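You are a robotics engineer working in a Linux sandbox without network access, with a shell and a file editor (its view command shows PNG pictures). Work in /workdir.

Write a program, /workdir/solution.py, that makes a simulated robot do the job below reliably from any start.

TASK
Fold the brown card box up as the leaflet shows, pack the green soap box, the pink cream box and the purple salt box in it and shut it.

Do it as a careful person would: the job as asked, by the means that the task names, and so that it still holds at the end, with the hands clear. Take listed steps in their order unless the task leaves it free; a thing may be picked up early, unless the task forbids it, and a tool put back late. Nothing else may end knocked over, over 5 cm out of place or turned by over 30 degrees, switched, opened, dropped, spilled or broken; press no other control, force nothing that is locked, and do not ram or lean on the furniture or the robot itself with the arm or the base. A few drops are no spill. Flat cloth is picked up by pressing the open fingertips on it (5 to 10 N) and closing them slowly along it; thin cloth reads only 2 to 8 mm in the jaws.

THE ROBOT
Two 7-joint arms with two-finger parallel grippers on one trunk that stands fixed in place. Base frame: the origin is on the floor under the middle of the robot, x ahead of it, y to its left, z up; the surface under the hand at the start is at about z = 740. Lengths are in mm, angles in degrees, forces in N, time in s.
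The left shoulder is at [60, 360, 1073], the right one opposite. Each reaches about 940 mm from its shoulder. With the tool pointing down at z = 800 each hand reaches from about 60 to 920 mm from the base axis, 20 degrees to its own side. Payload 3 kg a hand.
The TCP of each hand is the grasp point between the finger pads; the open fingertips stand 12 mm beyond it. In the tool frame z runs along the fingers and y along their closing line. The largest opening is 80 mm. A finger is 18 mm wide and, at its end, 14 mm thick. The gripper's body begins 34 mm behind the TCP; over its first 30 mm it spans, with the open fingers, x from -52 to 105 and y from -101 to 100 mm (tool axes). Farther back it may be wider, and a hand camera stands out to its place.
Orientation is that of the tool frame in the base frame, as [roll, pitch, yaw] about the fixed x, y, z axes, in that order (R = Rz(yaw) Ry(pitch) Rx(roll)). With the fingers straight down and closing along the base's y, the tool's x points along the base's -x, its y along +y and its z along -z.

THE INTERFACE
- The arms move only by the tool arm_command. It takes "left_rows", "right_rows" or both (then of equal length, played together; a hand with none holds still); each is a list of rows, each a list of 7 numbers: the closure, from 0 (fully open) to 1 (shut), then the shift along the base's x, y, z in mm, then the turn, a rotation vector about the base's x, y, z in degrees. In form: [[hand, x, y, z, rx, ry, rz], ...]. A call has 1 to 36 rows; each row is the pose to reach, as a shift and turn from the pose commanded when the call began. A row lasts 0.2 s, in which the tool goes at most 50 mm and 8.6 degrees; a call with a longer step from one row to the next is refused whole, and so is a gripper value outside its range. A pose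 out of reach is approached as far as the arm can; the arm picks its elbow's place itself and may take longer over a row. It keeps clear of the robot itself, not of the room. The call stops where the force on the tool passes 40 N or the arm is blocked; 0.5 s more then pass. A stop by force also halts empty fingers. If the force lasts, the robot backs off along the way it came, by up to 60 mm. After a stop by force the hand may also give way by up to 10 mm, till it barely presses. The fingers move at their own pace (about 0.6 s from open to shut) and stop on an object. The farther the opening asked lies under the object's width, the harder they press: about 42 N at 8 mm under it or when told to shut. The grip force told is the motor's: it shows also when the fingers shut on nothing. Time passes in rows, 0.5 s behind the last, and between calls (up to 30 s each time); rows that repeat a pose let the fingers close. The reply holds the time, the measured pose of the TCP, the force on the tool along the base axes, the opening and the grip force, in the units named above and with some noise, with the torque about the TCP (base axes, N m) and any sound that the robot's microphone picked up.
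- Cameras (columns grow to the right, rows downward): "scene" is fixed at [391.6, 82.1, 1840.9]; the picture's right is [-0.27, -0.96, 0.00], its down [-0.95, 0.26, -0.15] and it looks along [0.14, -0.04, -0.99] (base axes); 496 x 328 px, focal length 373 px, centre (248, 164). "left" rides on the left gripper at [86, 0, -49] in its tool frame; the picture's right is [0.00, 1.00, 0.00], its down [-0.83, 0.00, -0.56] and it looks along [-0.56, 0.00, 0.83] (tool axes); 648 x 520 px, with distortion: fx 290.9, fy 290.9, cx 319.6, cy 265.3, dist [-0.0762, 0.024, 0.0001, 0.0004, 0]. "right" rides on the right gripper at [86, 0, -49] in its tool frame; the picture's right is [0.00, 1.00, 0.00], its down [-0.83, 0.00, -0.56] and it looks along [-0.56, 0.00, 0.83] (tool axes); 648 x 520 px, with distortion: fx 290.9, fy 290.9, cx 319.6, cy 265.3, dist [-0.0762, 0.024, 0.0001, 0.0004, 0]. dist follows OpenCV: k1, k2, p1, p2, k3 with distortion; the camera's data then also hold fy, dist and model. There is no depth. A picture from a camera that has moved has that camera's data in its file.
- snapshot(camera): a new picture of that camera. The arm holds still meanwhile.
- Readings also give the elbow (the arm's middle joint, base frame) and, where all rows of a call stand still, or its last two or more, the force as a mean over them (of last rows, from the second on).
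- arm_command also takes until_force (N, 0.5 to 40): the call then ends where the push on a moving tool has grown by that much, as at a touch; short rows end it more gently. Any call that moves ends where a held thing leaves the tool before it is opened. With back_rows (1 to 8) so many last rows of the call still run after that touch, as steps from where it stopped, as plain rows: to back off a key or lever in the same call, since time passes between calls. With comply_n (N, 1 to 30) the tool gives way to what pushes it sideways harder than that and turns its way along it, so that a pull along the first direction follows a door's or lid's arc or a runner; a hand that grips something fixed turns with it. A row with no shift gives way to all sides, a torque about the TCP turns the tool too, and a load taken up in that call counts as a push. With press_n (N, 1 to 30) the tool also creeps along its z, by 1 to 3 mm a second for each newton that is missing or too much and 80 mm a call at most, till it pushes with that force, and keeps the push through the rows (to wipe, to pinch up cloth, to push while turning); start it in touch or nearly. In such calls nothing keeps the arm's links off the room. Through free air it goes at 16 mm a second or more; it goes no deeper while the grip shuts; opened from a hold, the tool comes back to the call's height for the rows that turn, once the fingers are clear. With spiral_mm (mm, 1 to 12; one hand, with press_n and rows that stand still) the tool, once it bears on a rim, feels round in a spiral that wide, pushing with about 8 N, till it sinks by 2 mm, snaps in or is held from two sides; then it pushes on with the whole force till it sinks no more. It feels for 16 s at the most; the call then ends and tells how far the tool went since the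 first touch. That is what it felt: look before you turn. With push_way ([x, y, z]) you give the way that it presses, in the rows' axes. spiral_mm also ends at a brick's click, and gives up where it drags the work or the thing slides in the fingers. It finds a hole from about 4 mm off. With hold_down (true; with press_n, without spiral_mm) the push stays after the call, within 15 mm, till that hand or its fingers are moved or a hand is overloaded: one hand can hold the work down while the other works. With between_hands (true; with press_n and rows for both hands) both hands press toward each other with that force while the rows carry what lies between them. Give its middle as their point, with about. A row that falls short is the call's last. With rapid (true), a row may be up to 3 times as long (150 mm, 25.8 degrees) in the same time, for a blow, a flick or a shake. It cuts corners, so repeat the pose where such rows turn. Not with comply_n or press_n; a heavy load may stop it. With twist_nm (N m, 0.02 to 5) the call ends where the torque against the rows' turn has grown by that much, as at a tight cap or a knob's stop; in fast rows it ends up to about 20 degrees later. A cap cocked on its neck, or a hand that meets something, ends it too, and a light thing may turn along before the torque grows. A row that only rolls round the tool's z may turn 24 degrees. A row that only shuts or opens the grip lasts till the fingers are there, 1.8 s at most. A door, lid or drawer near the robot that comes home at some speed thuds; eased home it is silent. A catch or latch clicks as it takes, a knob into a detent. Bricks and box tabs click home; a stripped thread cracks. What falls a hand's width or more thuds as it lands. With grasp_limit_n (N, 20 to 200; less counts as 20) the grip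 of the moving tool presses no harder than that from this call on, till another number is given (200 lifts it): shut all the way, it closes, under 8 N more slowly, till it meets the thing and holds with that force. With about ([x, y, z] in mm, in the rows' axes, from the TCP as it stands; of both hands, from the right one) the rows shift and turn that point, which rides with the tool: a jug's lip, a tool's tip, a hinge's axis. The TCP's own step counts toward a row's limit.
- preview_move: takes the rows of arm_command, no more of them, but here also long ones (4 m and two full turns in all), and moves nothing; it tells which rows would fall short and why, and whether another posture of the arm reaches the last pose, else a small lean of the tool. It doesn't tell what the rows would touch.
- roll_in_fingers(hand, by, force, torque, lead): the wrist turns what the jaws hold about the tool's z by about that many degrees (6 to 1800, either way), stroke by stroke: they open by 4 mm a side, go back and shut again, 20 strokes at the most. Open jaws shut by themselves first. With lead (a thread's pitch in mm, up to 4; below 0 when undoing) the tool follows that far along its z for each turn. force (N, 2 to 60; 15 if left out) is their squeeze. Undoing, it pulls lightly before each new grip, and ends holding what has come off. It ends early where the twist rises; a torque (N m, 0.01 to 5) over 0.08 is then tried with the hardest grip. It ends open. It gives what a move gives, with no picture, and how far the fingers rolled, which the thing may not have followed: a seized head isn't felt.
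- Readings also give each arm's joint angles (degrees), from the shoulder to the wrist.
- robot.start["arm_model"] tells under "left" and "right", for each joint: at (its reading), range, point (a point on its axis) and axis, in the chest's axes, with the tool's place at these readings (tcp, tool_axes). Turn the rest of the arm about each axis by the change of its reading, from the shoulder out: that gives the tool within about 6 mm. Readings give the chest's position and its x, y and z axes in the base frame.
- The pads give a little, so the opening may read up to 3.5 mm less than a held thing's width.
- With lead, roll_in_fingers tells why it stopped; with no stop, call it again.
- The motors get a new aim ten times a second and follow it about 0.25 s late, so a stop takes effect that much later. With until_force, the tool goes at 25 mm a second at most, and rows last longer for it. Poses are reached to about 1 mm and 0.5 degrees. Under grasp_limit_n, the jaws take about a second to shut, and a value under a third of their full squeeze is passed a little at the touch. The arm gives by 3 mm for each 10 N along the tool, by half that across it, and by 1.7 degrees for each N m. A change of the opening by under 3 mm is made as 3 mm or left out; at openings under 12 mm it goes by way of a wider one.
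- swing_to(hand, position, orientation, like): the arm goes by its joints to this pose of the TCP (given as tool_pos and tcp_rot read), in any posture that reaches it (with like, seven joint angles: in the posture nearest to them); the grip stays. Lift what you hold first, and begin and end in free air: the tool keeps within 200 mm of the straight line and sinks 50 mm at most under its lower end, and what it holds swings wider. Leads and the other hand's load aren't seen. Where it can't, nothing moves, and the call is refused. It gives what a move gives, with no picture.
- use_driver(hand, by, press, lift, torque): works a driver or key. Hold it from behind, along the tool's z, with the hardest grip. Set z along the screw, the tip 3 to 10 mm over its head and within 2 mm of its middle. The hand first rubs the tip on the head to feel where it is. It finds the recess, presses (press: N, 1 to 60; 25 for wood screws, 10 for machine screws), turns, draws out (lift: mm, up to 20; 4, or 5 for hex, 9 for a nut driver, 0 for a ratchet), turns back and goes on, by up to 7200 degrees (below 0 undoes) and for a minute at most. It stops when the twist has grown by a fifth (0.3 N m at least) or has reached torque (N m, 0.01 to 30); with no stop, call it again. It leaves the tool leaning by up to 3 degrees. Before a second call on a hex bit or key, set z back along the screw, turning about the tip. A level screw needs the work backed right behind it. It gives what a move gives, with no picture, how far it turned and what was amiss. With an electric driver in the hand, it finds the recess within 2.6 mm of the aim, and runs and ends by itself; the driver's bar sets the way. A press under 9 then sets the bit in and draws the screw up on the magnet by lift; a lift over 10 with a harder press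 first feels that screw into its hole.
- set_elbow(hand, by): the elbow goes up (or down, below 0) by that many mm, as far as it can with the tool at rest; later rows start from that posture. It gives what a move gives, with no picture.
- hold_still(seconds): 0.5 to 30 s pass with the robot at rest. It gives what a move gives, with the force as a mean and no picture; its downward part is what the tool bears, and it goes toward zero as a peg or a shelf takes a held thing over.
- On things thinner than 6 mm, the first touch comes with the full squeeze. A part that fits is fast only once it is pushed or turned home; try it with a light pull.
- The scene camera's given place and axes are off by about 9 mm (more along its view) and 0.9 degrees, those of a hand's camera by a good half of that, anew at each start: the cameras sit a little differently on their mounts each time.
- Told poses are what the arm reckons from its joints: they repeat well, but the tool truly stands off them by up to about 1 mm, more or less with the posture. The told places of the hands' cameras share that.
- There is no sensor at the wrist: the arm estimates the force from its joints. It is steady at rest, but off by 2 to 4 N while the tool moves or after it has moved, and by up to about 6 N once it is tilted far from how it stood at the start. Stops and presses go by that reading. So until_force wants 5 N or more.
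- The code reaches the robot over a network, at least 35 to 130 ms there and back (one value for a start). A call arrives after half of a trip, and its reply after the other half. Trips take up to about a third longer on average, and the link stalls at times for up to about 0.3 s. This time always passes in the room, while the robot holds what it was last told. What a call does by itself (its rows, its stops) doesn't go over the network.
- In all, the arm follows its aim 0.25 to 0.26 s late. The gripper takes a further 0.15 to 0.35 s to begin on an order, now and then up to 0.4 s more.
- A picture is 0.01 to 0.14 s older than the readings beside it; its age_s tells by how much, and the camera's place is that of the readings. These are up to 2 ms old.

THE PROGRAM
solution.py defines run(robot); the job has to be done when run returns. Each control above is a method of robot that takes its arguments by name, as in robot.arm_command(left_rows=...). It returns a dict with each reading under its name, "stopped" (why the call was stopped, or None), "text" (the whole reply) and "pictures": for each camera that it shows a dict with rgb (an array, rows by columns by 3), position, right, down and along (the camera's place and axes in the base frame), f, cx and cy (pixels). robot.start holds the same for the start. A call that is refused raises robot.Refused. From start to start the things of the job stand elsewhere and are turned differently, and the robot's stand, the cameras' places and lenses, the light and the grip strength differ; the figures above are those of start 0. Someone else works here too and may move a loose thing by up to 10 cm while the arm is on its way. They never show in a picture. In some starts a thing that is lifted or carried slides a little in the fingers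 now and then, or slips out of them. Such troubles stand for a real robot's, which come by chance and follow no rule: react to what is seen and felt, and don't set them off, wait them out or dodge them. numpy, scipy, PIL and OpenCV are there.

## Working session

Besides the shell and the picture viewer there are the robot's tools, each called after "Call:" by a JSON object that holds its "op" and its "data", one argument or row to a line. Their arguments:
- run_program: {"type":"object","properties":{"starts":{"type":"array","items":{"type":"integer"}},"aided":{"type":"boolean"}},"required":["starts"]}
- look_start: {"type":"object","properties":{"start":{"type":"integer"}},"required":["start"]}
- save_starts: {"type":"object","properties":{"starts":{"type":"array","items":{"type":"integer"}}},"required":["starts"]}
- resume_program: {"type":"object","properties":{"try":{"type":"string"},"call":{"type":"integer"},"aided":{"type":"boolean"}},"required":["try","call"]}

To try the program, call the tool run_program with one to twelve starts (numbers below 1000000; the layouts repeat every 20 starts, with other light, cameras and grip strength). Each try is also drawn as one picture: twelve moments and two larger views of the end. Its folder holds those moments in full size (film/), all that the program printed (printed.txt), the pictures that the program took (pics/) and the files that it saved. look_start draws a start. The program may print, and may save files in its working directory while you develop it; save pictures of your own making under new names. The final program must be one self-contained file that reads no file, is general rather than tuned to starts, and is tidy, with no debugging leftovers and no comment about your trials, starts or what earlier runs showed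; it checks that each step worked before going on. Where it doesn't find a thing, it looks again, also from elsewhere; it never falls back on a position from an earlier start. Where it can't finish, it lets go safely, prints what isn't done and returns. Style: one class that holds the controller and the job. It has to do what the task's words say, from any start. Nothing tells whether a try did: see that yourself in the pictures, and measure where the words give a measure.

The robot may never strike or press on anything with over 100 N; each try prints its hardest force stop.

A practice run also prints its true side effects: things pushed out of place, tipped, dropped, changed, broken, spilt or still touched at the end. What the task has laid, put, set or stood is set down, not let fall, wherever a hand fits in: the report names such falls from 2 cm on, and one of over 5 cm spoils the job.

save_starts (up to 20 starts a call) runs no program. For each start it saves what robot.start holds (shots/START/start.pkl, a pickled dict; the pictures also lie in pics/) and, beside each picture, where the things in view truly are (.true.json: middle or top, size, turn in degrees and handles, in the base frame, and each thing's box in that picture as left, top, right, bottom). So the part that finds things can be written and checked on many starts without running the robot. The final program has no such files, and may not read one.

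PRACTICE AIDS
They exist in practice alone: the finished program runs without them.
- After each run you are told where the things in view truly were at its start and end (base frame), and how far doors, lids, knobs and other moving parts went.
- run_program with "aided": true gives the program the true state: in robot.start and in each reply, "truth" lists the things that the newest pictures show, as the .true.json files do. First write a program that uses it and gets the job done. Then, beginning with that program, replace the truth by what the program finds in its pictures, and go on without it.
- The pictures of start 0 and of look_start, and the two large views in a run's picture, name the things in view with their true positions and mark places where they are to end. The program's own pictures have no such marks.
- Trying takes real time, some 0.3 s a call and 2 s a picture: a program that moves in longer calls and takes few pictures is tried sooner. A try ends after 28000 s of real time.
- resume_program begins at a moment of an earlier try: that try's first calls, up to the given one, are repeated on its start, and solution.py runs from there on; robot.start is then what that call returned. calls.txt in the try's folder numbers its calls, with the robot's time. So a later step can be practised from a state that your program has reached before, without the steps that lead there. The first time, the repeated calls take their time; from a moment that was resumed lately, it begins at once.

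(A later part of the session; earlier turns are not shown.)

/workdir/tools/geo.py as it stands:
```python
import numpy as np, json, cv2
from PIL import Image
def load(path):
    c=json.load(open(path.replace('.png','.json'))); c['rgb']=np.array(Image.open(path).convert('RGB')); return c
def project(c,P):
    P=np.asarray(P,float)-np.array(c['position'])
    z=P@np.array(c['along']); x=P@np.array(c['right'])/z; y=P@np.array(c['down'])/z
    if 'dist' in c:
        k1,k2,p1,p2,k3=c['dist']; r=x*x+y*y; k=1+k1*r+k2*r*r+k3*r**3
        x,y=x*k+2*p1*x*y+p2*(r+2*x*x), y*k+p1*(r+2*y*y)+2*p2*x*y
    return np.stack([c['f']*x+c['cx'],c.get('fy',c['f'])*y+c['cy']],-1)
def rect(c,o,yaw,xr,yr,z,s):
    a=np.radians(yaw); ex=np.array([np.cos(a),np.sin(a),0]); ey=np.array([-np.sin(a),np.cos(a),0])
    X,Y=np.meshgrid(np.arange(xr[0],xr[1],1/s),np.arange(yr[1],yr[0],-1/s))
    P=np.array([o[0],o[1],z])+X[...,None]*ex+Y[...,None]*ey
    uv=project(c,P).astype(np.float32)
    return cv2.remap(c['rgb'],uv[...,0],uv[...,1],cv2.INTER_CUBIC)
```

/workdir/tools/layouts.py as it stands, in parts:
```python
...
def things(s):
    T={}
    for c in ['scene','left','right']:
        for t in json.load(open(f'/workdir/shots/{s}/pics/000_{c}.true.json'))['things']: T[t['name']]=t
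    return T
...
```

Call:
{"op": "resume_program", "data": {
  "try": "031_start8",
  "call": 67,
  "aided": true
}}

```text
start 8: the program ran to its end; ended at 139 s after 10 calls; force stops 1, the hardest at 40 N; side effects: post box front is still touched; post box inner is still touched; post box left back ear is still touched; post box roll is still touched; picture: runs/035_start8/film.png
truly, at the start (base frame, mm): brown card box middle [519.0, 142.0, 741.0], turned 1.0 degrees; green soap box middle [564.0, -214.0, 751.0], turned -152.0 degrees; brown card box inside top [519.0, 144.0, 743.0], turned 1.0 degrees; pink cream box middle [545.0, -302.0, 751.0], turned -11.0 degrees; purple salt box middle [765.0, -258.0, 751.0], turned -108.0 degrees; brown card box back wall middle [517.0, 263.0, 741.0], turned to -0.0 degrees (shut 90.0, open 0.0); brown card box right side middle [635.0, 144.0, 741.0], turned to -0.0 degrees (shut 90.0, open 0.0); brown card box right back ear middle [632.0, 262.0, 741.0], turned to 0.0 degrees (shut 90.0, open 0.0); brown card box left side middle [403.0, 140.0, 741.0], turned to -0.0 degrees (shut 90.0, open 0.0); brown card box front wall middle [521.0, 22.0, 741.0], turned to -0.0 degrees (shut 90.0, open 0.0); brown card box left back ear middle [401.0, 258.0, 741.0], turned to 0.0 degrees (shut 90.0, open 0.0); brown card box right front ear middle [636.0, 27.0, 741.0], turned to -0.0 degrees (shut 90.0, open 0.0); brown card box inner wall middle [522.0, -43.0, 741.0], turned to -0.0 degrees (shut 90.0, open 0.0); brown card box wall top middle [521.0, -11.0, 741.0], turned to -0.0 degrees (shut 90.0, open 0.0); brown card box left front ear middle [405.0, 23.0, 741.0], turned to -0.0 degrees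 (shut 90.0, open 0.0); brown card box lid middle [515.0, 379.0, 741.0], turned to 0.0 degrees (shut 90.0, open 0.0)
truly, at the end (base frame, mm): brown card box middle [502.0, 115.0, 742.0], turned 0.0 degrees; green soap box middle [564.0, -214.0, 751.0], turned -152.0 degrees; brown card box inside top [502.0, 117.0, 743.0], turned 0.0 degrees; pink cream box middle [545.0, -302.0, 751.0], turned -11.0 degrees; purple salt box middle [765.0, -258.0, 751.0], turned -108.0 degrees; brown card box front wall middle [502.0, 24.0, 771.0], turned to 89.7 degrees (shut 90.0, open 0.0); brown card box inner wall middle [502.0, 30.0, 771.0], turned to 91.9 degrees (shut 90.0, open 0.0); brown card box left back ear middle [436.0, 224.0, 771.0], turned to 45.6 degrees (shut 90.0, open 0.0); brown card box wall top middle [502.0, 27.0, 800.0], turned to 88.6 degrees (shut 90.0, open 0.0); brown card box right front ear middle [559.0, 27.0, 771.0], turned to 89.6 degrees (shut 90.0, open 0.0); brown card box left front ear middle [444.0, 27.0, 771.0], turned to 89.6 degrees (shut 90.0, open 0.0); brown card box back wall middle [502.0, 236.0, 742.0], turned to -0.2 degrees (shut 90.0, open 0.0); brown card box left lid wing middle [397.0, 355.0, 742.0], turned to 0.1 degrees (shut 90.0, open 0.0); brown card box right side middle [589.0, 115.0, 771.0], turned to 89.2 degrees (shut 90.0, open 0.0); brown card box left side middle [415.0, 115.0, 771.0], turned to 89.2 degrees (shut 90.0, open 0.0); brown card box lid middle [502.0, 352.0, 742.0], turned to 0.0 degrees (shut 90.0, open 0.0)
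truly, parts that move: brown card box back wall turns from 90 (shut) to 0 (open) degrees: -0 at the start, -0.2 to -0 on the way, -0.2 at the end; brown card box right side turns from 90 (shut) to 0 (open) degrees: -0 at the start, -0 to 89.2 on the way, 89.2 at the end; brown card box right back ear turns from 90 (shut) to 0 (open) degrees: 0 at the start, -15.5 to 0 on the way, -15.5 at the end; brown card box left side turns from 90 (shut) to 0 (open) degrees: -0 at the start, -0 to 89.8 on the way, 89.2 at the end; brown card box front wall turns from 90 (shut) to 0 (open) degrees: -0 at the start, -0 to 90.4 on the way, 89.7 at the end; brown card box left back ear turns from 90 (shut) to 0 (open) degrees: 0 at the start, -29.3 to 45.6 on the way, 45.6 at the end; brown card box right front ear turns from 90 (shut) to 0 (open) degrees: -0 at the start, -0 to 89.6 on the way, 89.6 at the end; brown card box inner wall turns from 90 (shut) to 0 (open) degrees: -0 at the start, -0 to 109.5 on the way, 91.9 at the end
--- seat (call 67)
[121] seat gap 10.0 12.3N: R 0.9,-86.0,17.0 F -6.0,-5.2,19.8  WT=69 IW=110 box=525,144,741 y2 t0 
[124] seat gap 9.2 12.0N: R 0.9,-84.9,15.7 F -4.7,-4.0,18.2  WT=80 IW=100 box=525,145,742 y2 t0  heard: click, click
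[127] home gap 15.5 0.0N: R 1.5,-83.2,14.6 F -4.0,-0.8,23.0  FW=90 WT=88 IW=91 box=525,145,741 y2 t0 
[129] grip gap 9.2 23.5N: R 0.5,-85.8,15.2 F 0.5,1.1,0.9  box=525,145,742 y2 t0 
frame 525.0 144.6 2.07
--- shift (call 73)
[130] moved: L 16.7,226.1,112.3 F 0.3,-0.4,1.3 R 1.7,-88.1,15.9 F 0.6,-0.1,0.2  box=500,115,742 y0 t0 
[131] pressed: L 16.5,226.1,112.5 F 0.4,-0.5,1.2 R 2.1,-87.8,15.1 F -4.1,-4.1,15.7  box=501,116,742 y0 t0 
--- bearL (call 75)
track [500.7 115.6] 0.07 frame 500.8 115.6 0.12
[139] !!: L -56.8,126.6,20.9 F 0.4,1.6,3.1 R 1.9,-88.3,14.9 F 1.0,-1.3,1.2  LBE=46 box=502,115,742 y0 t0 stopped in row 7  stops so far: 1, the hardest at 40 N
stopped in row 7 (left hand): the force on the tool passed its limit at 40 N (the readings are from after the stop); the commanded pose is now the measured one
```

```bash
cd /workdir && python3 - <<'E'
import pickle,glob
m=pickle.load(open('runs/035_start8/marks.pkl','rb'))
print(m['bearL']['o']['left_joint angles'])
s=pickle.load(open('shots/8/start.pkl','rb'))
for h in('left','right'):
    print(h,[(j['range'],[round(x) for x in j['point']],[round(x,2) for x in j['axis']],j['at']) for j in s['arm_model'][h]['joints']] if 'joints' in s['arm_model'][h] else s['arm_model'][h])
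from PIL import Image
a=Image.open('runs/035_start8/film.png'); a.crop((0,400,1280,1000)).save('view/a.png')
E
```

```text
[3.7, 9.9, -1.5, 139.5, 1.7, 39.1, 2.4]
left {'at': [16.83, -1.54, 4.76, 130.51, 0.14, 50.9, 21.57], 'range': [[-164.0, 164.0], [-99.0, 99.0], [-164.0, 164.0], [6.0, 174.0], [-164.0, 164.0], [-33.0, 179.0], [-209.0, 119.0]], 'point': [[60.0, 360.0, 0.0], [60.0, 360.0, 0.0], [51.9, 362.5, 315.9], [128.6, 332.1, 318.1], [454.6, 203.6, 140.7], [454.6, 203.6, 140.7], [536.6, 171.3, 33.9]], 'axis': [[0.0, 0.0, -1.0], [0.2895, 0.9572, 0.0], [0.0256, -0.0078, -0.9996], [0.3679, 0.9299, 0.0022], [-0.7234, 0.2847, 0.629], [0.3665, 0.9304, 0.0003], [-0.002, 0.0005, 1.0]], 'slides': [False, False, False, False, False, False, False], 'tcp': [536.9, 171.2, -66.1], 'tool_axes': [[-1.0, -0.0012, -0.002], [-0.0012, 1.0, -0.0005], [0.002, -0.0005, -1.0]]}
right {'at': [10.39, -3.76, 4.9, 134.1, 0.41, 49.71, 14.97], 'range': [[-164.0, 164.0], [-99.0, 99.0], [-164.0, 164.0], [6.0, 174.0], [-164.0, 164.0], [-33.0, 179.0], [-209.0, 119.0]], 'point': [[60.0, -360.0, 0.0], [60.0, -360.0, 0.0], [39.6, -363.7, 315.3], [119.0, -342.0, 320.7], [453.1, -251.8, 135.0], [453.1, -251.8, 135.0], [538.0, -229.0, 27.9]], 'axis': [[0.0, 0.0, 1.0], [-0.1804, 0.9836, 0.0], [-0.0645, -0.0118, 0.9978], [-0.2636, 0.9646, -0.0056], [0.7361, 0.1974, -0.6474], [-0.2591, 0.9658, -0.0002], [-0.0009, -0.0004, -1.0]], 'slides': [False, False, False, False, False, False, False], 'tcp': [537.9, -229.1, -72.1], 'tool_axes': [[-1.0, -0.0009, 0.0009], [-0.0009, 1.0, -0.0004], [-0.0009, -0.0004, -1.0]]}
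```

View /workdir/view/a.png

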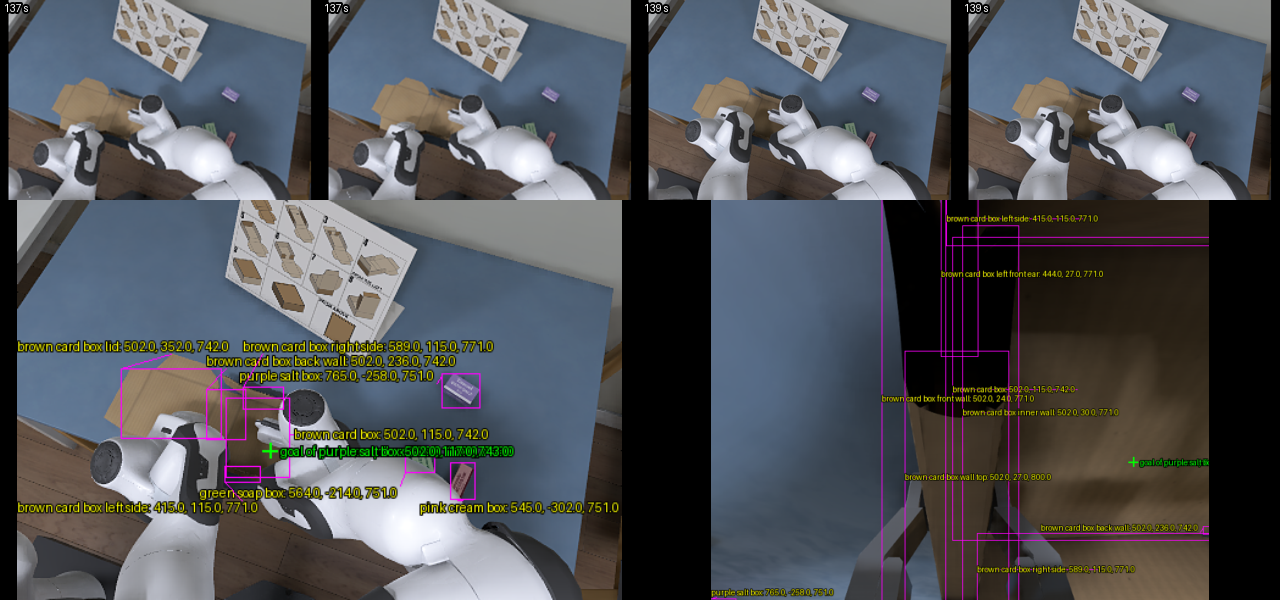

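```bash
cd /workdir && cat > tools/ik.py <<'E'
"elbow-up analytic IK (arm plane vertical); returns J4, J5, J6, J7 in the robot's conventions and points"
import numpy as np
from scipy.spatial.transform import Rotation as Rot
def rot(a): return Rot.from_euler('xyz',[a[2]+180,a[1],a[0]],degrees=True)
SH={'left':np.array([60,360,1073.]),'right':np.array([60,-360,1073.])}
U=lambda v:v/np.linalg.norm(v)
def ik(h,q):
    S=SH[h]; M=rot(q[3:]).as_matrix(); z=M[:,2]; P=np.array(q[:3])-206.8*z
    r=P-S; r[2]=0; r=U(r-z*(r@z)); a,b=326.6,392.8
    for i in range(40):
        W=P-88*r; d=np.linalg.norm(W-S); dd=min(d,a+b-0.01); e=U(W-S); up=U(np.array([0,0,1.])-e*e[2])
        ca=(a*a+dd*dd-b*b)/(2*a*dd); E=S+a*(ca*e+np.sqrt(max(0,1-ca*ca))*up); n=np.cross(up,e)
        f=Rot.from_rotvec(n*np.radians(-12.1)).apply(U(W-E))
        r2=f-z*(f@z); r2=U(r2)*(1 if r2@r>0 else -1); r=U(r+0.4*r2)
    j4=206.8-np.degrees(np.arccos(np.clip((a*a+b*b-dd*dd)/(2*a*b),-1,1)))
    j6=np.degrees(np.arctan2(f@r,f@z)); n6=np.cross(r,z); j5=np.degrees(np.arctan2(np.cross(n,n6)@f,n@n6))
    j7=np.degrees(np.arctan2(r@M[:,1],-r@M[:,0]))
    return dict(d=d,j4=j4,j5=j5,j6=j6,j7=j7,E=E,W=W,P=P)
if __name__=='__main__':
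    for h,q in (('left',(518.5,341.3,864.2,181.6,-8.5,0.3)),('right',(529.5,55.5,769.2,182,0.2,-0.7)),('left',(590,272.1,1007.5,180,0,0)),('left',(412,244,763,90,12,-20)),('left',(343,246,768,90,12,-20))):
        print({k:np.round(v).tolist() for k,v in ik(h,np.array(q,float)).items()})
E
python3 tools/ik.py; python3 - <<'E'
import sys; sys.path.insert(0,'/workdir/tools')
from layouts import *
for s in range(20):
    T=things(s); b=T['brown card box']
    print(s,b['centre'][:2],b['yaw'],[ (n[:4],T[n]['centre'][:2],T[n].get('yaw')) for n in T if 'brown' not in n])
E
```

```text
{'d': 402.0, 'j4': 140.0, 'j5': -1.0, 'j6': 63.0, 'j7': -3.0, 'E': [196.0, 355.0, 1370.0], 'W': [462.0, 346.0, 1082.0], 'P': [549.0, 343.0, 1069.0]}
{'d': 546.0, 'j4': 109.0, 'j5': 1.0, 'j6': 55.0, 'j7': 39.0, 'E': [260.0, -183.0, 1261.0], 'W': [463.0, -5.0, 975.0], 'P': [529.0, 53.0, 976.0]}
{'d': 471.0, 'j4': 126.0, 'j5': 0.0, 'j6': 76.0, 'j7': -9.0, 'E': [154.0, 344.0, 1385.0], 'W': [503.0, 286.0, 1214.0], 'P': [590.0, 272.0, 1214.0]}
{'d': 365.0, 'j4': 147.0, 'j5': 138.0, 'j6': -17.0, 'j7': -56.0, 'E': [261.0, 348.0, 1330.0], 'W': [409.0, 340.0, 966.0], 'P': [341.0, 284.0, 953.0]}
{'d': 209.0, 'j4': 175.0, 'j5': 17.0, 'j6': -23.0, 'j7': 58.0, 'E': [281.0, 308.0, 1308.0], 'W': [202.0, 327.0, 923.0], 'P': [272.0, 286.0, 958.0]}
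0 [687.0, 136.0] 35.0 [('gree', [445.0, -235.0], -121.0), ('pink', [558.0, -128.0], -115.0), ('purp', [445.0, -75.0], 100.0)]
1 [621.0, 94.0] 5.0 [('gree', [593.0, -253.0], -24.0), ('pink', [478.0, -146.0], 80.0), ('purp', [718.0, -181.0], -3.0)]
2 [515.0, 122.0] 6.0 [('gree', [447.0, -246.0], -50.0), ('pink', [549.0, -190.0], 133.0), ('purp', [701.0, -127.0], -135.0)]
3 [651.0, 56.0] 19.0 [('gree', [451.0, -79.0], 140.0), ('pink', [504.0, -362.0], -73.0), ('purp', [690.0, -346.0], -32.0), ('leaf', [942.0, 76.0], -80.0)]
4 [514.0, 197.0] -2.0 [('gree', [382.0, -138.0], -79.0), ('pink', [592.0, -130.0], 94.0), ('purp', [754.0, -129.0], 71.0), ('leaf', [844.0, 370.0], -91.0)]
5 [593.0, -9.0] -20.0 [('gree', [531.0, -321.0], -174.0), ('pink', [676.0, -299.0], 20.0), ('purp', [436.0, -312.0], -125.0)]
6 [516.0, 198.0] 16.0 [('gree', [432.0, -163.0], -105.0), ('pink', [581.0, -196.0], 94.0), ('purp', [582.0, -52.0], 177.0)]
7 [609.0, 165.0] -9.0 [('gree', [518.0, -100.0], 36.0), ('pink', [660.0, -251.0], 20.0), ('purp', [695.0, -88.0], 54.0)]
8 [519.0, 142.0] 1.0 [('gree', [564.0, -214.0], -152.0), ('pink', [545.0, -302.0], -11.0), ('purp', [765.0, -258.0], -108.0)]
9 [466.0, 206.0] -44.0 [('gree', [428.0, -193.0], 119.0), ('pink', [571.0, -166.0], -52.0), ('purp', [581.0, -32.0], -119.0)]
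10 [575.0, 57.0] -34.0 [('gree', [417.0, -193.0], -126.0), ('pink', [735.0, -133.0], 154.0), ('purp', [644.0, -254.0], 169.0)]
11 [508.0, 233.0] 6.0 [('gree', [409.0, -63.0], -112.0), ('pink', [529.0, -86.0], 118.0), ('purp', [649.0, -87.0], 112.0)]
12 [501.0, 162.0] -10.0 [('gree', [637.0, -131.0], 108.0), ('pink', [499.0, -242.0], 34.0), ('purp', [432.0, -142.0], -98.0)]
13 [590.0, 206.0] -12.0 [('gree', [599.0, -218.0], 44.0), ('pink', [712.0, -271.0], -9.0), ('purp', [811.0, -100.0], 46.0)]
14 [500.0, 87.0] -3.0 [('gree', [698.0, -212.0], -20.0), ('pink', [575.0, -285.0], 168.0), ('purp', [501.0, -199.0], 55.0), ('leaf', [814.0, 191.0], -82.0)]
15 [584.0, 67.0] 1.0 [('gree', [480.0, -239.0], 173.0), ('pink', [620.0, -201.0], 9.0), ('purp', [636.0, -338.0], -67.0), ('leaf', [875.0, 302.0], -96.0)]
16 [443.0, 124.0] 14.0 [('pink', [629.0, -128.0], -118.0), ('purp', [580.0, -277.0], 16.0), ('leaf', [799.0, 112.0], -88.0)]
17 [439.0, 46.0] 21.0 [('gree', [494.0, -261.0], 26.0), ('pink', [412.0, -391.0], -136.0), ('purp', [605.0, -242.0], -135.0)]
18 [457.0, 196.0] -26.0 [('gree', [531.0, -220.0], -66.0), ('pink', [386.0, -238.0], 144.0), ('purp', [345.0, -100.0], -6.0), ('leaf', [824.0, 151.0], -81.0)]
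19 [452.0, 136.0] -2.0 [('gree', [511.0, -344.0], 150.0), ('pink', [416.0, -308.0], 109.0), ('purp', [530.0, -171.0], -20.0), ('leaf', [791.0, 249.0], -110.0)]
```

```bash
cd /workdir && sed -i 's/np.radians(-12.1)/np.radians(12.1)/' tools/ik.py && python3 tools/ik.py; cat tools/rectall.py | head -40
```

```text
{'d': 402.0, 'j4': 140.0, 'j5': -1.0, 'j6': 39.0, 'j7': -3.0, 'E': [196.0, 355.0, 1370.0], 'W': [462.0, 345.0, 1082.0], 'P': [549.0, 343.0, 1069.0]}
{'d': 546.0, 'j4': 109.0, 'j5': 1.0, 'j6': 31.0, 'j7': 39.0, 'E': [260.0, -183.0, 1261.0], 'W': [462.0, -5.0, 975.0], 'P': [529.0, 53.0, 976.0]}
{'d': 471.0, 'j4': 126.0, 'j5': 0.0, 'j6': 52.0, 'j7': -9.0, 'E': [154.0, 344.0, 1385.0], 'W': [503.0, 286.0, 1214.0], 'P': [590.0, 272.0, 1214.0]}
{'d': 262.0, 'j4': 165.0, 'j5': 11.0, 'j6': -37.0, 'j7': 65.0, 'E': [278.0, 312.0, 1311.0], 'W': [266.0, 315.0, 919.0], 'P': [341.0, 284.0, 953.0]}
{'d': 207.0, 'j4': 175.0, 'j5': 7.0, 'j6': -47.0, 'j7': 65.0, 'E': [277.0, 292.0, 1308.0], 'W': [197.0, 317.0, 924.0], 'P': [272.0, 286.0, 958.0]}
import sys; sys.path.insert(0,'/workdir/tools')
from geo import *
ims=[]
for s in range(20):
    c=load(f'/workdir/shots/{s}/pics/000_scene.png'); k=0.32
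    Y,X=np.meshgrid(700-np.arange(390)/k,1080-np.arange(290)/k)
    uv=project(c,np.stack([X,Y,np.full(X.shape,740.)],-1)).astype(np.float32)
    im=cv2.remap(c['rgb'],uv[...,0],uv[...,1],cv2.INTER_LINEAR)
    for x in range(300,1100,100):
        v=int((1080-x)*k); im[v,::4]=(255,255,0); cv2.putText(im,str(x),(360,v),0,0.35,(255,255,0),1)
    im[::4,int(700*k)]=(255,255,0)
    cv2.putText(im,str(s),(5,20),0,0.6,(255,0,0),2); ims.append(im)
Image.fromarray(np.vstack([np.hstack(ims[i:i+4]) for i in range(0,20,4)])).save('/workdir/view/a.png')
```

```bash
cd /workdir && python3 tools/rectall.py
```

```text
(no output)
```

View /workdir/view/a.png

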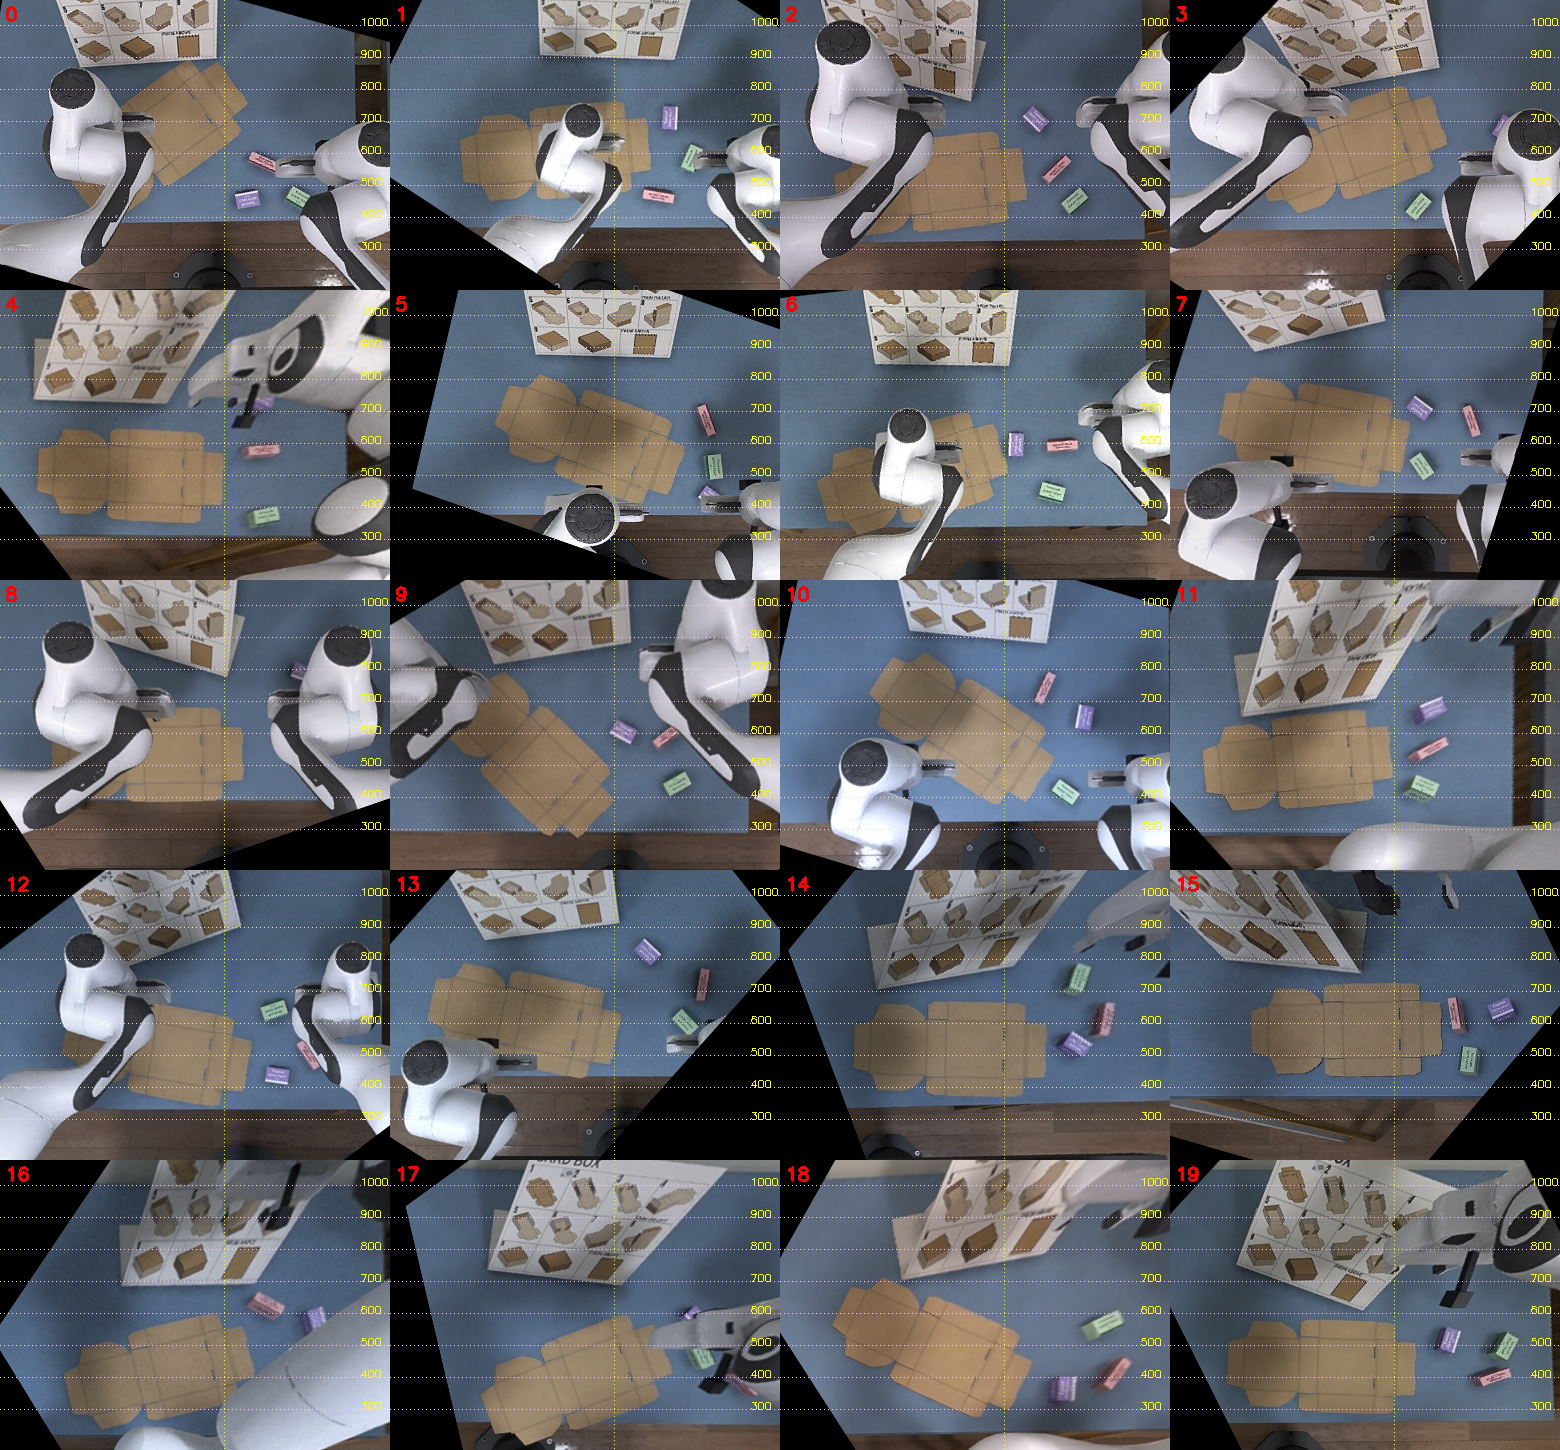

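```bash
cd /workdir && python3 - <<'E'
import sys; sys.path.insert(0,'tools')
from ik import *
def W(bo,yaw,p,a,off):
    a=np.array(a,float)+[yaw,0,0]; return np.r_[np.array([*bo,740])+Rot.from_euler('z',yaw,degrees=True).apply(p)-rot(a).apply(off),a]
for bo,yaw in (((500,115),0),((540,115),0),((500,115),-20),((440,115),-20),((440,60),0),((440,115),-40)):
  for roll,tilt in ((20,12),(8,8),(0,0),(-10,0)):
    r=[ik('left',W(bo,yaw,p,a,o)) for p,a,o in (((-126,128,26),(90,tilt,-roll),(0,29,12)),((-88,50,31),(90,20,0),(0,-15,12)),((-88,50,31),(90,10,0),(0,-15,12)))]
    print(bo,yaw,roll,tilt,[(round(x['j4']),round(x['j5']),round(x['j6'])) for x in r])
E
```

```text
(500, 115) 0 20 12 [(175, 6, -47), (130, 126, -25), (150, -51, 11)]
(500, 115) 0 8 8 [(173, 17, -20), (130, 126, -25), (150, -51, 11)]
(500, 115) 0 0 0 [(170, 0, 0), (130, 126, -25), (150, -51, 11)]
(500, 115) 0 -10 0 [(164, -14, 17), (130, 126, -25), (150, -51, 11)]
(540, 115) 0 20 12 [(170, 9, -40), (142, -68, 19), (145, -42, 13)]
(540, 115) 0 8 8 [(167, 25, -15), (142, -68, 19), (145, -42, 13)]
(540, 115) 0 0 0 [(164, 0, 4), (142, -68, 19), (145, -42, 13)]
(540, 115) 0 -10 0 [(158, -10, 20), (142, -68, 19), (145, -42, 13)]
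(500, 115) -20 20 12 [(166, 39, -32), (145, -54, 25), (148, -38, 16)]
(500, 115) -20 8 8 [(143, 127, -14), (145, -54, 25), (148, -38, 16)]
(500, 115) -20 0 0 [(164, 0, 4), (145, -54, 25), (148, -38, 16)]
(500, 115) -20 -10 0 [(158, 4, 20), (145, -54, 25), (148, -38, 16)]
(440, 115) -20 20 12 [(175, 30, -41), (153, -65, 22), (156, -51, 13)]
(440, 115) -20 8 8 [(173, 40, -17), (153, -65, 22), (156, -51, 13)]
(440, 115) -20 0 0 [(173, 0, -2), (153, -65, 22), (156, -51, 13)]
(440, 115) -20 -10 0 [(168, 4, 15), (153, -65, 22), (156, -51, 13)]
(440, 60) 0 20 12 [(178, -6, -52), (143, 100, -19), (128, 154, -20)]
(440, 60) 0 8 8 [(178, 5, -25), (143, 100, -19), (128, 154, -20)]
(440, 60) 0 0 0 [(174, 0, -3), (143, 100, -19), (128, 154, -20)]
(440, 60) 0 -10 0 [(168, -27, 14), (143, 100, -19), (128, 154, -20)]
(440, 115) -40 20 12 [(152, 87, -23), (148, -43, 28), (152, -34, 18)]
(440, 115) -40 8 8 [(157, -68, 11), (148, -43, 28), (152, -34, 18)]
(440, 115) -40 0 0 [(163, 0, 4), (148, -43, 28), (152, -34, 18)]
(440, 115) -40 -10 0 [(158, 16, 19), (148, -43, 28), (152, -34, 18)]
```

```bash
cd /workdir; ls; cat dev/lib.py; cat dev/build.py
```

```text
dev
pics
runs
shots
solution.py
start0
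tools
view
import numpy as np, json, time
from scipy.spatial.transform import Rotation as Rot
H=('left','right')
def V(*a): return np.array(a,float)
def sind(a): return np.sin(np.radians(a))
def cosd(a): return np.cos(np.radians(a))
def Rz(a): return Rot.from_euler('z',a,degrees=True)
def rot(a): return Rot.from_euler('xyz',[a[2]+180,a[1],a[0]],degrees=True)   # a = heading, tilt, roll
SHORT={'left side':'LS','right side':'RS','left front ear':'LFE','right front ear':'RFE','left back ear':'LBE','right back ear':'RBE','front wall':'FW','wall top':'WT','inner wall':'IW','back wall':'BW','lid':'LID','left lid wing':'LW','right lid wing':'RW','lid flap':'FL'}
class Count:
    def __init__(s,r): s._r=r; s.n=0; s.start=r.start
    def __getattr__(s,k):
        def f(**a):
            s.n+=1; return getattr(s._r,k)(**a)
        return f
class C:
    def __init__(s,robot):
        s.r=Count(robot); s.o=robot.start; s.T={}; s.off={h:(0,0,12) for h in H}
        s.q={'left':V(0,0,0,105,0,0),'right':V(0,0,0,255,0,0)};s.g={}
        for h in H: s.sync(h); s.g[h]=min(1,max(0,round(1-s.o[h+'_finger_gap']/80,2)))
        s.truth(s.o); s.bo=V(0,0,0); s.yaw=0; s.bR=Rz(0)
    def truth(s,o):
        s.fresh=set()
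        for t in o.get('truth') or []: s.T[t['name']]=t; s.fresh.add(t['name'])
    def frame(s,x=None,y=None,yaw=None):
        if x is None:
            b=s.T['brown card box']; A=[(0,0)]; B=[b['centre'][:2]]
            for k,q in {'left side':(-86.5,0),'right side':(86.5,0),'front wall':(0,-91.5),'back wall':(0,91.5)}.items():
                if 'brown card box '+k in s.fresh: A.append(q); B.append(s.T['brown card box '+k]['pivot'][:2])
            A=V(*A)@[1,1j]; B=V(*B)@[1,1j]
            z=((B-B.mean())*np.conj(A-A.mean())).sum()+8000*np.exp(1j*np.radians(b['yaw'])); z/=abs(z); o=B.mean()-z*A.mean()
            x,y,yaw=o.real,o.imag,np.degrees(np.angle(z)); print('frame',round(x,1),round(y,1),round(yaw,2))
        s.bo=V(x,y,740); s.yaw=yaw; s.bR=Rz(yaw)
    def attach(s,h):
        q=s.meas(h); s.att=(h,s.tip(h),q[3]-s.yaw)
    def track(s):
        h,p,a=s.att; q=s.meas(h); s.yaw=q[3]-a; s.bR=Rz(s.yaw); s.bo=q[:3]+rot(q[3:]).apply((0,0,12))-s.bR.apply(p); s.bo[2]=740
        k=(s.bo.copy(),s.yaw,s.bR); print('track',s.bo[:2].round(1),round(s.yaw,2),end=' '); s.frame(); s.bo,s.yaw,s.bR=k
    def meas(s,h):
        r,p,y=s.o[h+'_tcp_rot']; y+=360*round((s.q[h][3]-y)/360)
        return V(*s.o[h+'_tool_pos'],y,p,r%360-180)
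    def sync(s,h): s.q[h]=s.meas(h)
    def W(s,p,a,off=(0,0,12)):
        a=V(*a,0,0)[:3]+[s.yaw,0,0]
        return V(*(s.bo+s.bR.apply(p)-rot(a).apply(off)),*a)
    def tip(s,h,off=(0,0,12)):
        q=s.meas(h); return s.bR.inv().apply(q[:3]+rot(q[3:]).apply(off)-s.bo)
    def force(s,h): return s.bR.inv().apply(s.o[h+'_ft_force'])
    def ang(s,k):
        return s.T['brown card box '+{v:n for n,v in SHORT.items()}[k]]['now']
    def angles(s):
        seen=s.__dict__.setdefault('seen',{}); a=''
        for k,v in SHORT.items():
            if 'brown card box '+k in s.fresh:
                n=s.T['brown card box '+k]['now']
                if abs(n-seen.get(v,0))>0.9: a+=f' {v}={n:.0f}'; seen[v]=n
        b=s.T.get('brown card box')
        k=f" box={b['centre'][0]:.0f},{b['centre'][1]:.0f},{b['centre'][2]:.0f} y{b['yaw']:.0f} t{b['tilt']}"
        if k!=seen.get('box'): a+=k; seen['box']=k
        return a
    def log(s,tag,hs=H):
        f=lambda v:','.join(f'{x:.1f}' for x in v)
        if isinstance(hs,str): hs=[hs]
        print(f"[{s.o['t']:.0f}] {tag}:",' '.join(f"{h[0].upper()} {f(s.tip(h,s.off[h]))} F {f(s.force(h))}" for h in hs),s.angles(),(s.o['stopped'] or '')[:17], *[l for l in s.o['text'].split('\n') if not l.replace('left','right').startswith(('t:','chest','stopped','right_tool','right_tcp','right_ft','right_mean','right_wrist','right_finger_gap','right_grip_f','right_joint','right_elbow','right joints'))])
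    def snap(s,cam):
        o=s.r.snapshot(camera=cam); s.truth(o); return o['pictures'][cam]
    def wait(s,t=0.5): s.o=s.r.hold_still(seconds=t); s.truth(s.o)
    def move(s,left=None,right=None,step=40,turn=7,**kw):
        "each: list of q or (q,g) world waypoints"
        ways={h:[t if isinstance(t,tuple) else (t,None) for t in w] for h,w in (('left',left),('right',right)) if w is not None}
        n=max(len(w) for w in ways.values()); rows={h:[] for h in ways}
        cur={h:(s.q[h],s.g[h]) for h in ways}
        for i in range(n):
            seg={}
            for h,w in ways.items():
                q,g=w[min(i,len(w)-1)]; seg[h]=(q-cur[h][0],cur[h][1] if g is None else g)
            m=max(int(max(np.linalg.norm(d[:3])/step,np.linalg.norm(d[3:])/turn)-1e-6)+1 for d,g in seg.values())
            for h,(d,g) in seg.items():
                rows[h]+=[(cur[h][0]+d*k/m,g) for k in range(1,m+1)]; cur[h]=rows[h][-1]
        N=len(next(iter(rows.values()))); i=0
        while i<N:
            j=i+1
            while j<N and j-i<36 and all(np.abs(rows[h][j][0]-s.q[h])[3:].sum()<150 for h in ways): j+=1
            a={h+'_rows':[[float(g),*map(float,(q-s.q[h])[:3]),*map(float,(rot(q[3:])*rot(s.q[h][3:]).inv()).as_rotvec(degrees=True))] for q,g in rows[h][i:j]] for h in ways}
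            s.o=s.r.arm_command(**a,**kw); s.truth(s.o)
            for h in ways: s.q[h],s.g[h]=rows[h][j-1]
            short='out of reach' in s.o['text']
            if s.o['stopped'] or short:
                for h in ways: s.sync(h)
                if short or 'as much as was asked' not in s.o['stopped']:
                    s.log('!!'); print(s.o['text'].split('\n')[-1]); raise SystemExit
                break
            i=j
        return s.o
    def go(s,h,*pts,**kw):
        off=s.off[h]=kw.pop('off',s.off[h])
        return s.move(**{h:[(s.W(t[0],t[1],off),t[2] if len(t)>2 else None) for t in pts]},**kw)
    def rel(s,h,d,**kw):
        return s.move(**{h:[s.q[h]+V(*s.bR.apply(d),0,0,0)]},**kw)
def run(robot):
    import pickle
    c=C(robot); marks={}
    if RESUME:
        st=pickle.loads(bytes.fromhex(RESUME[1])); c.r.n=st.pop('n'); c.__dict__.update(st); c.truth(robot.start)
    on=not RESUME
    try:
        for f in STEPS+[None]:
            name=f.__name__ if f else 'end'
            if RESUME and name==RESUME[0]: on=True
            if not on: continue
            marks[name]=pickle.loads(pickle.dumps({**{k:v for k,v in c.__dict__.items() if k!='r'},'n':c.r.n}))
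            marks[name]['o']={k:v for k,v in c.o.items() if k not in('pictures','truth')}
            pickle.dump(marks,open('marks.pkl','wb'))
            print(f'--- {name} (call {c.r.n})')
            if f: f(c)
    except SystemExit: pass
"build.py job.py [run mark [step]] : solution.py from lib + job, resuming at a run's mark"
import sys,glob,pickle
res='None'
if len(sys.argv)>2:
    run=sorted(glob.glob(f'/workdir/runs/{sys.argv[2]}*'))[-1]
    st=pickle.load(open(glob.glob(run+'/**/marks.pkl',recursive=True)[0],'rb'))[sys.argv[3]]
    res=repr((sys.argv[-1],pickle.dumps(st).hex())); print('resume',run.split('/')[-1],st['n'])
open('/workdir/solution.py','w').write(open('/workdir/dev/lib.py').read()+open(sys.argv[1]).read()+f'\nRESUME={res}\n')
```

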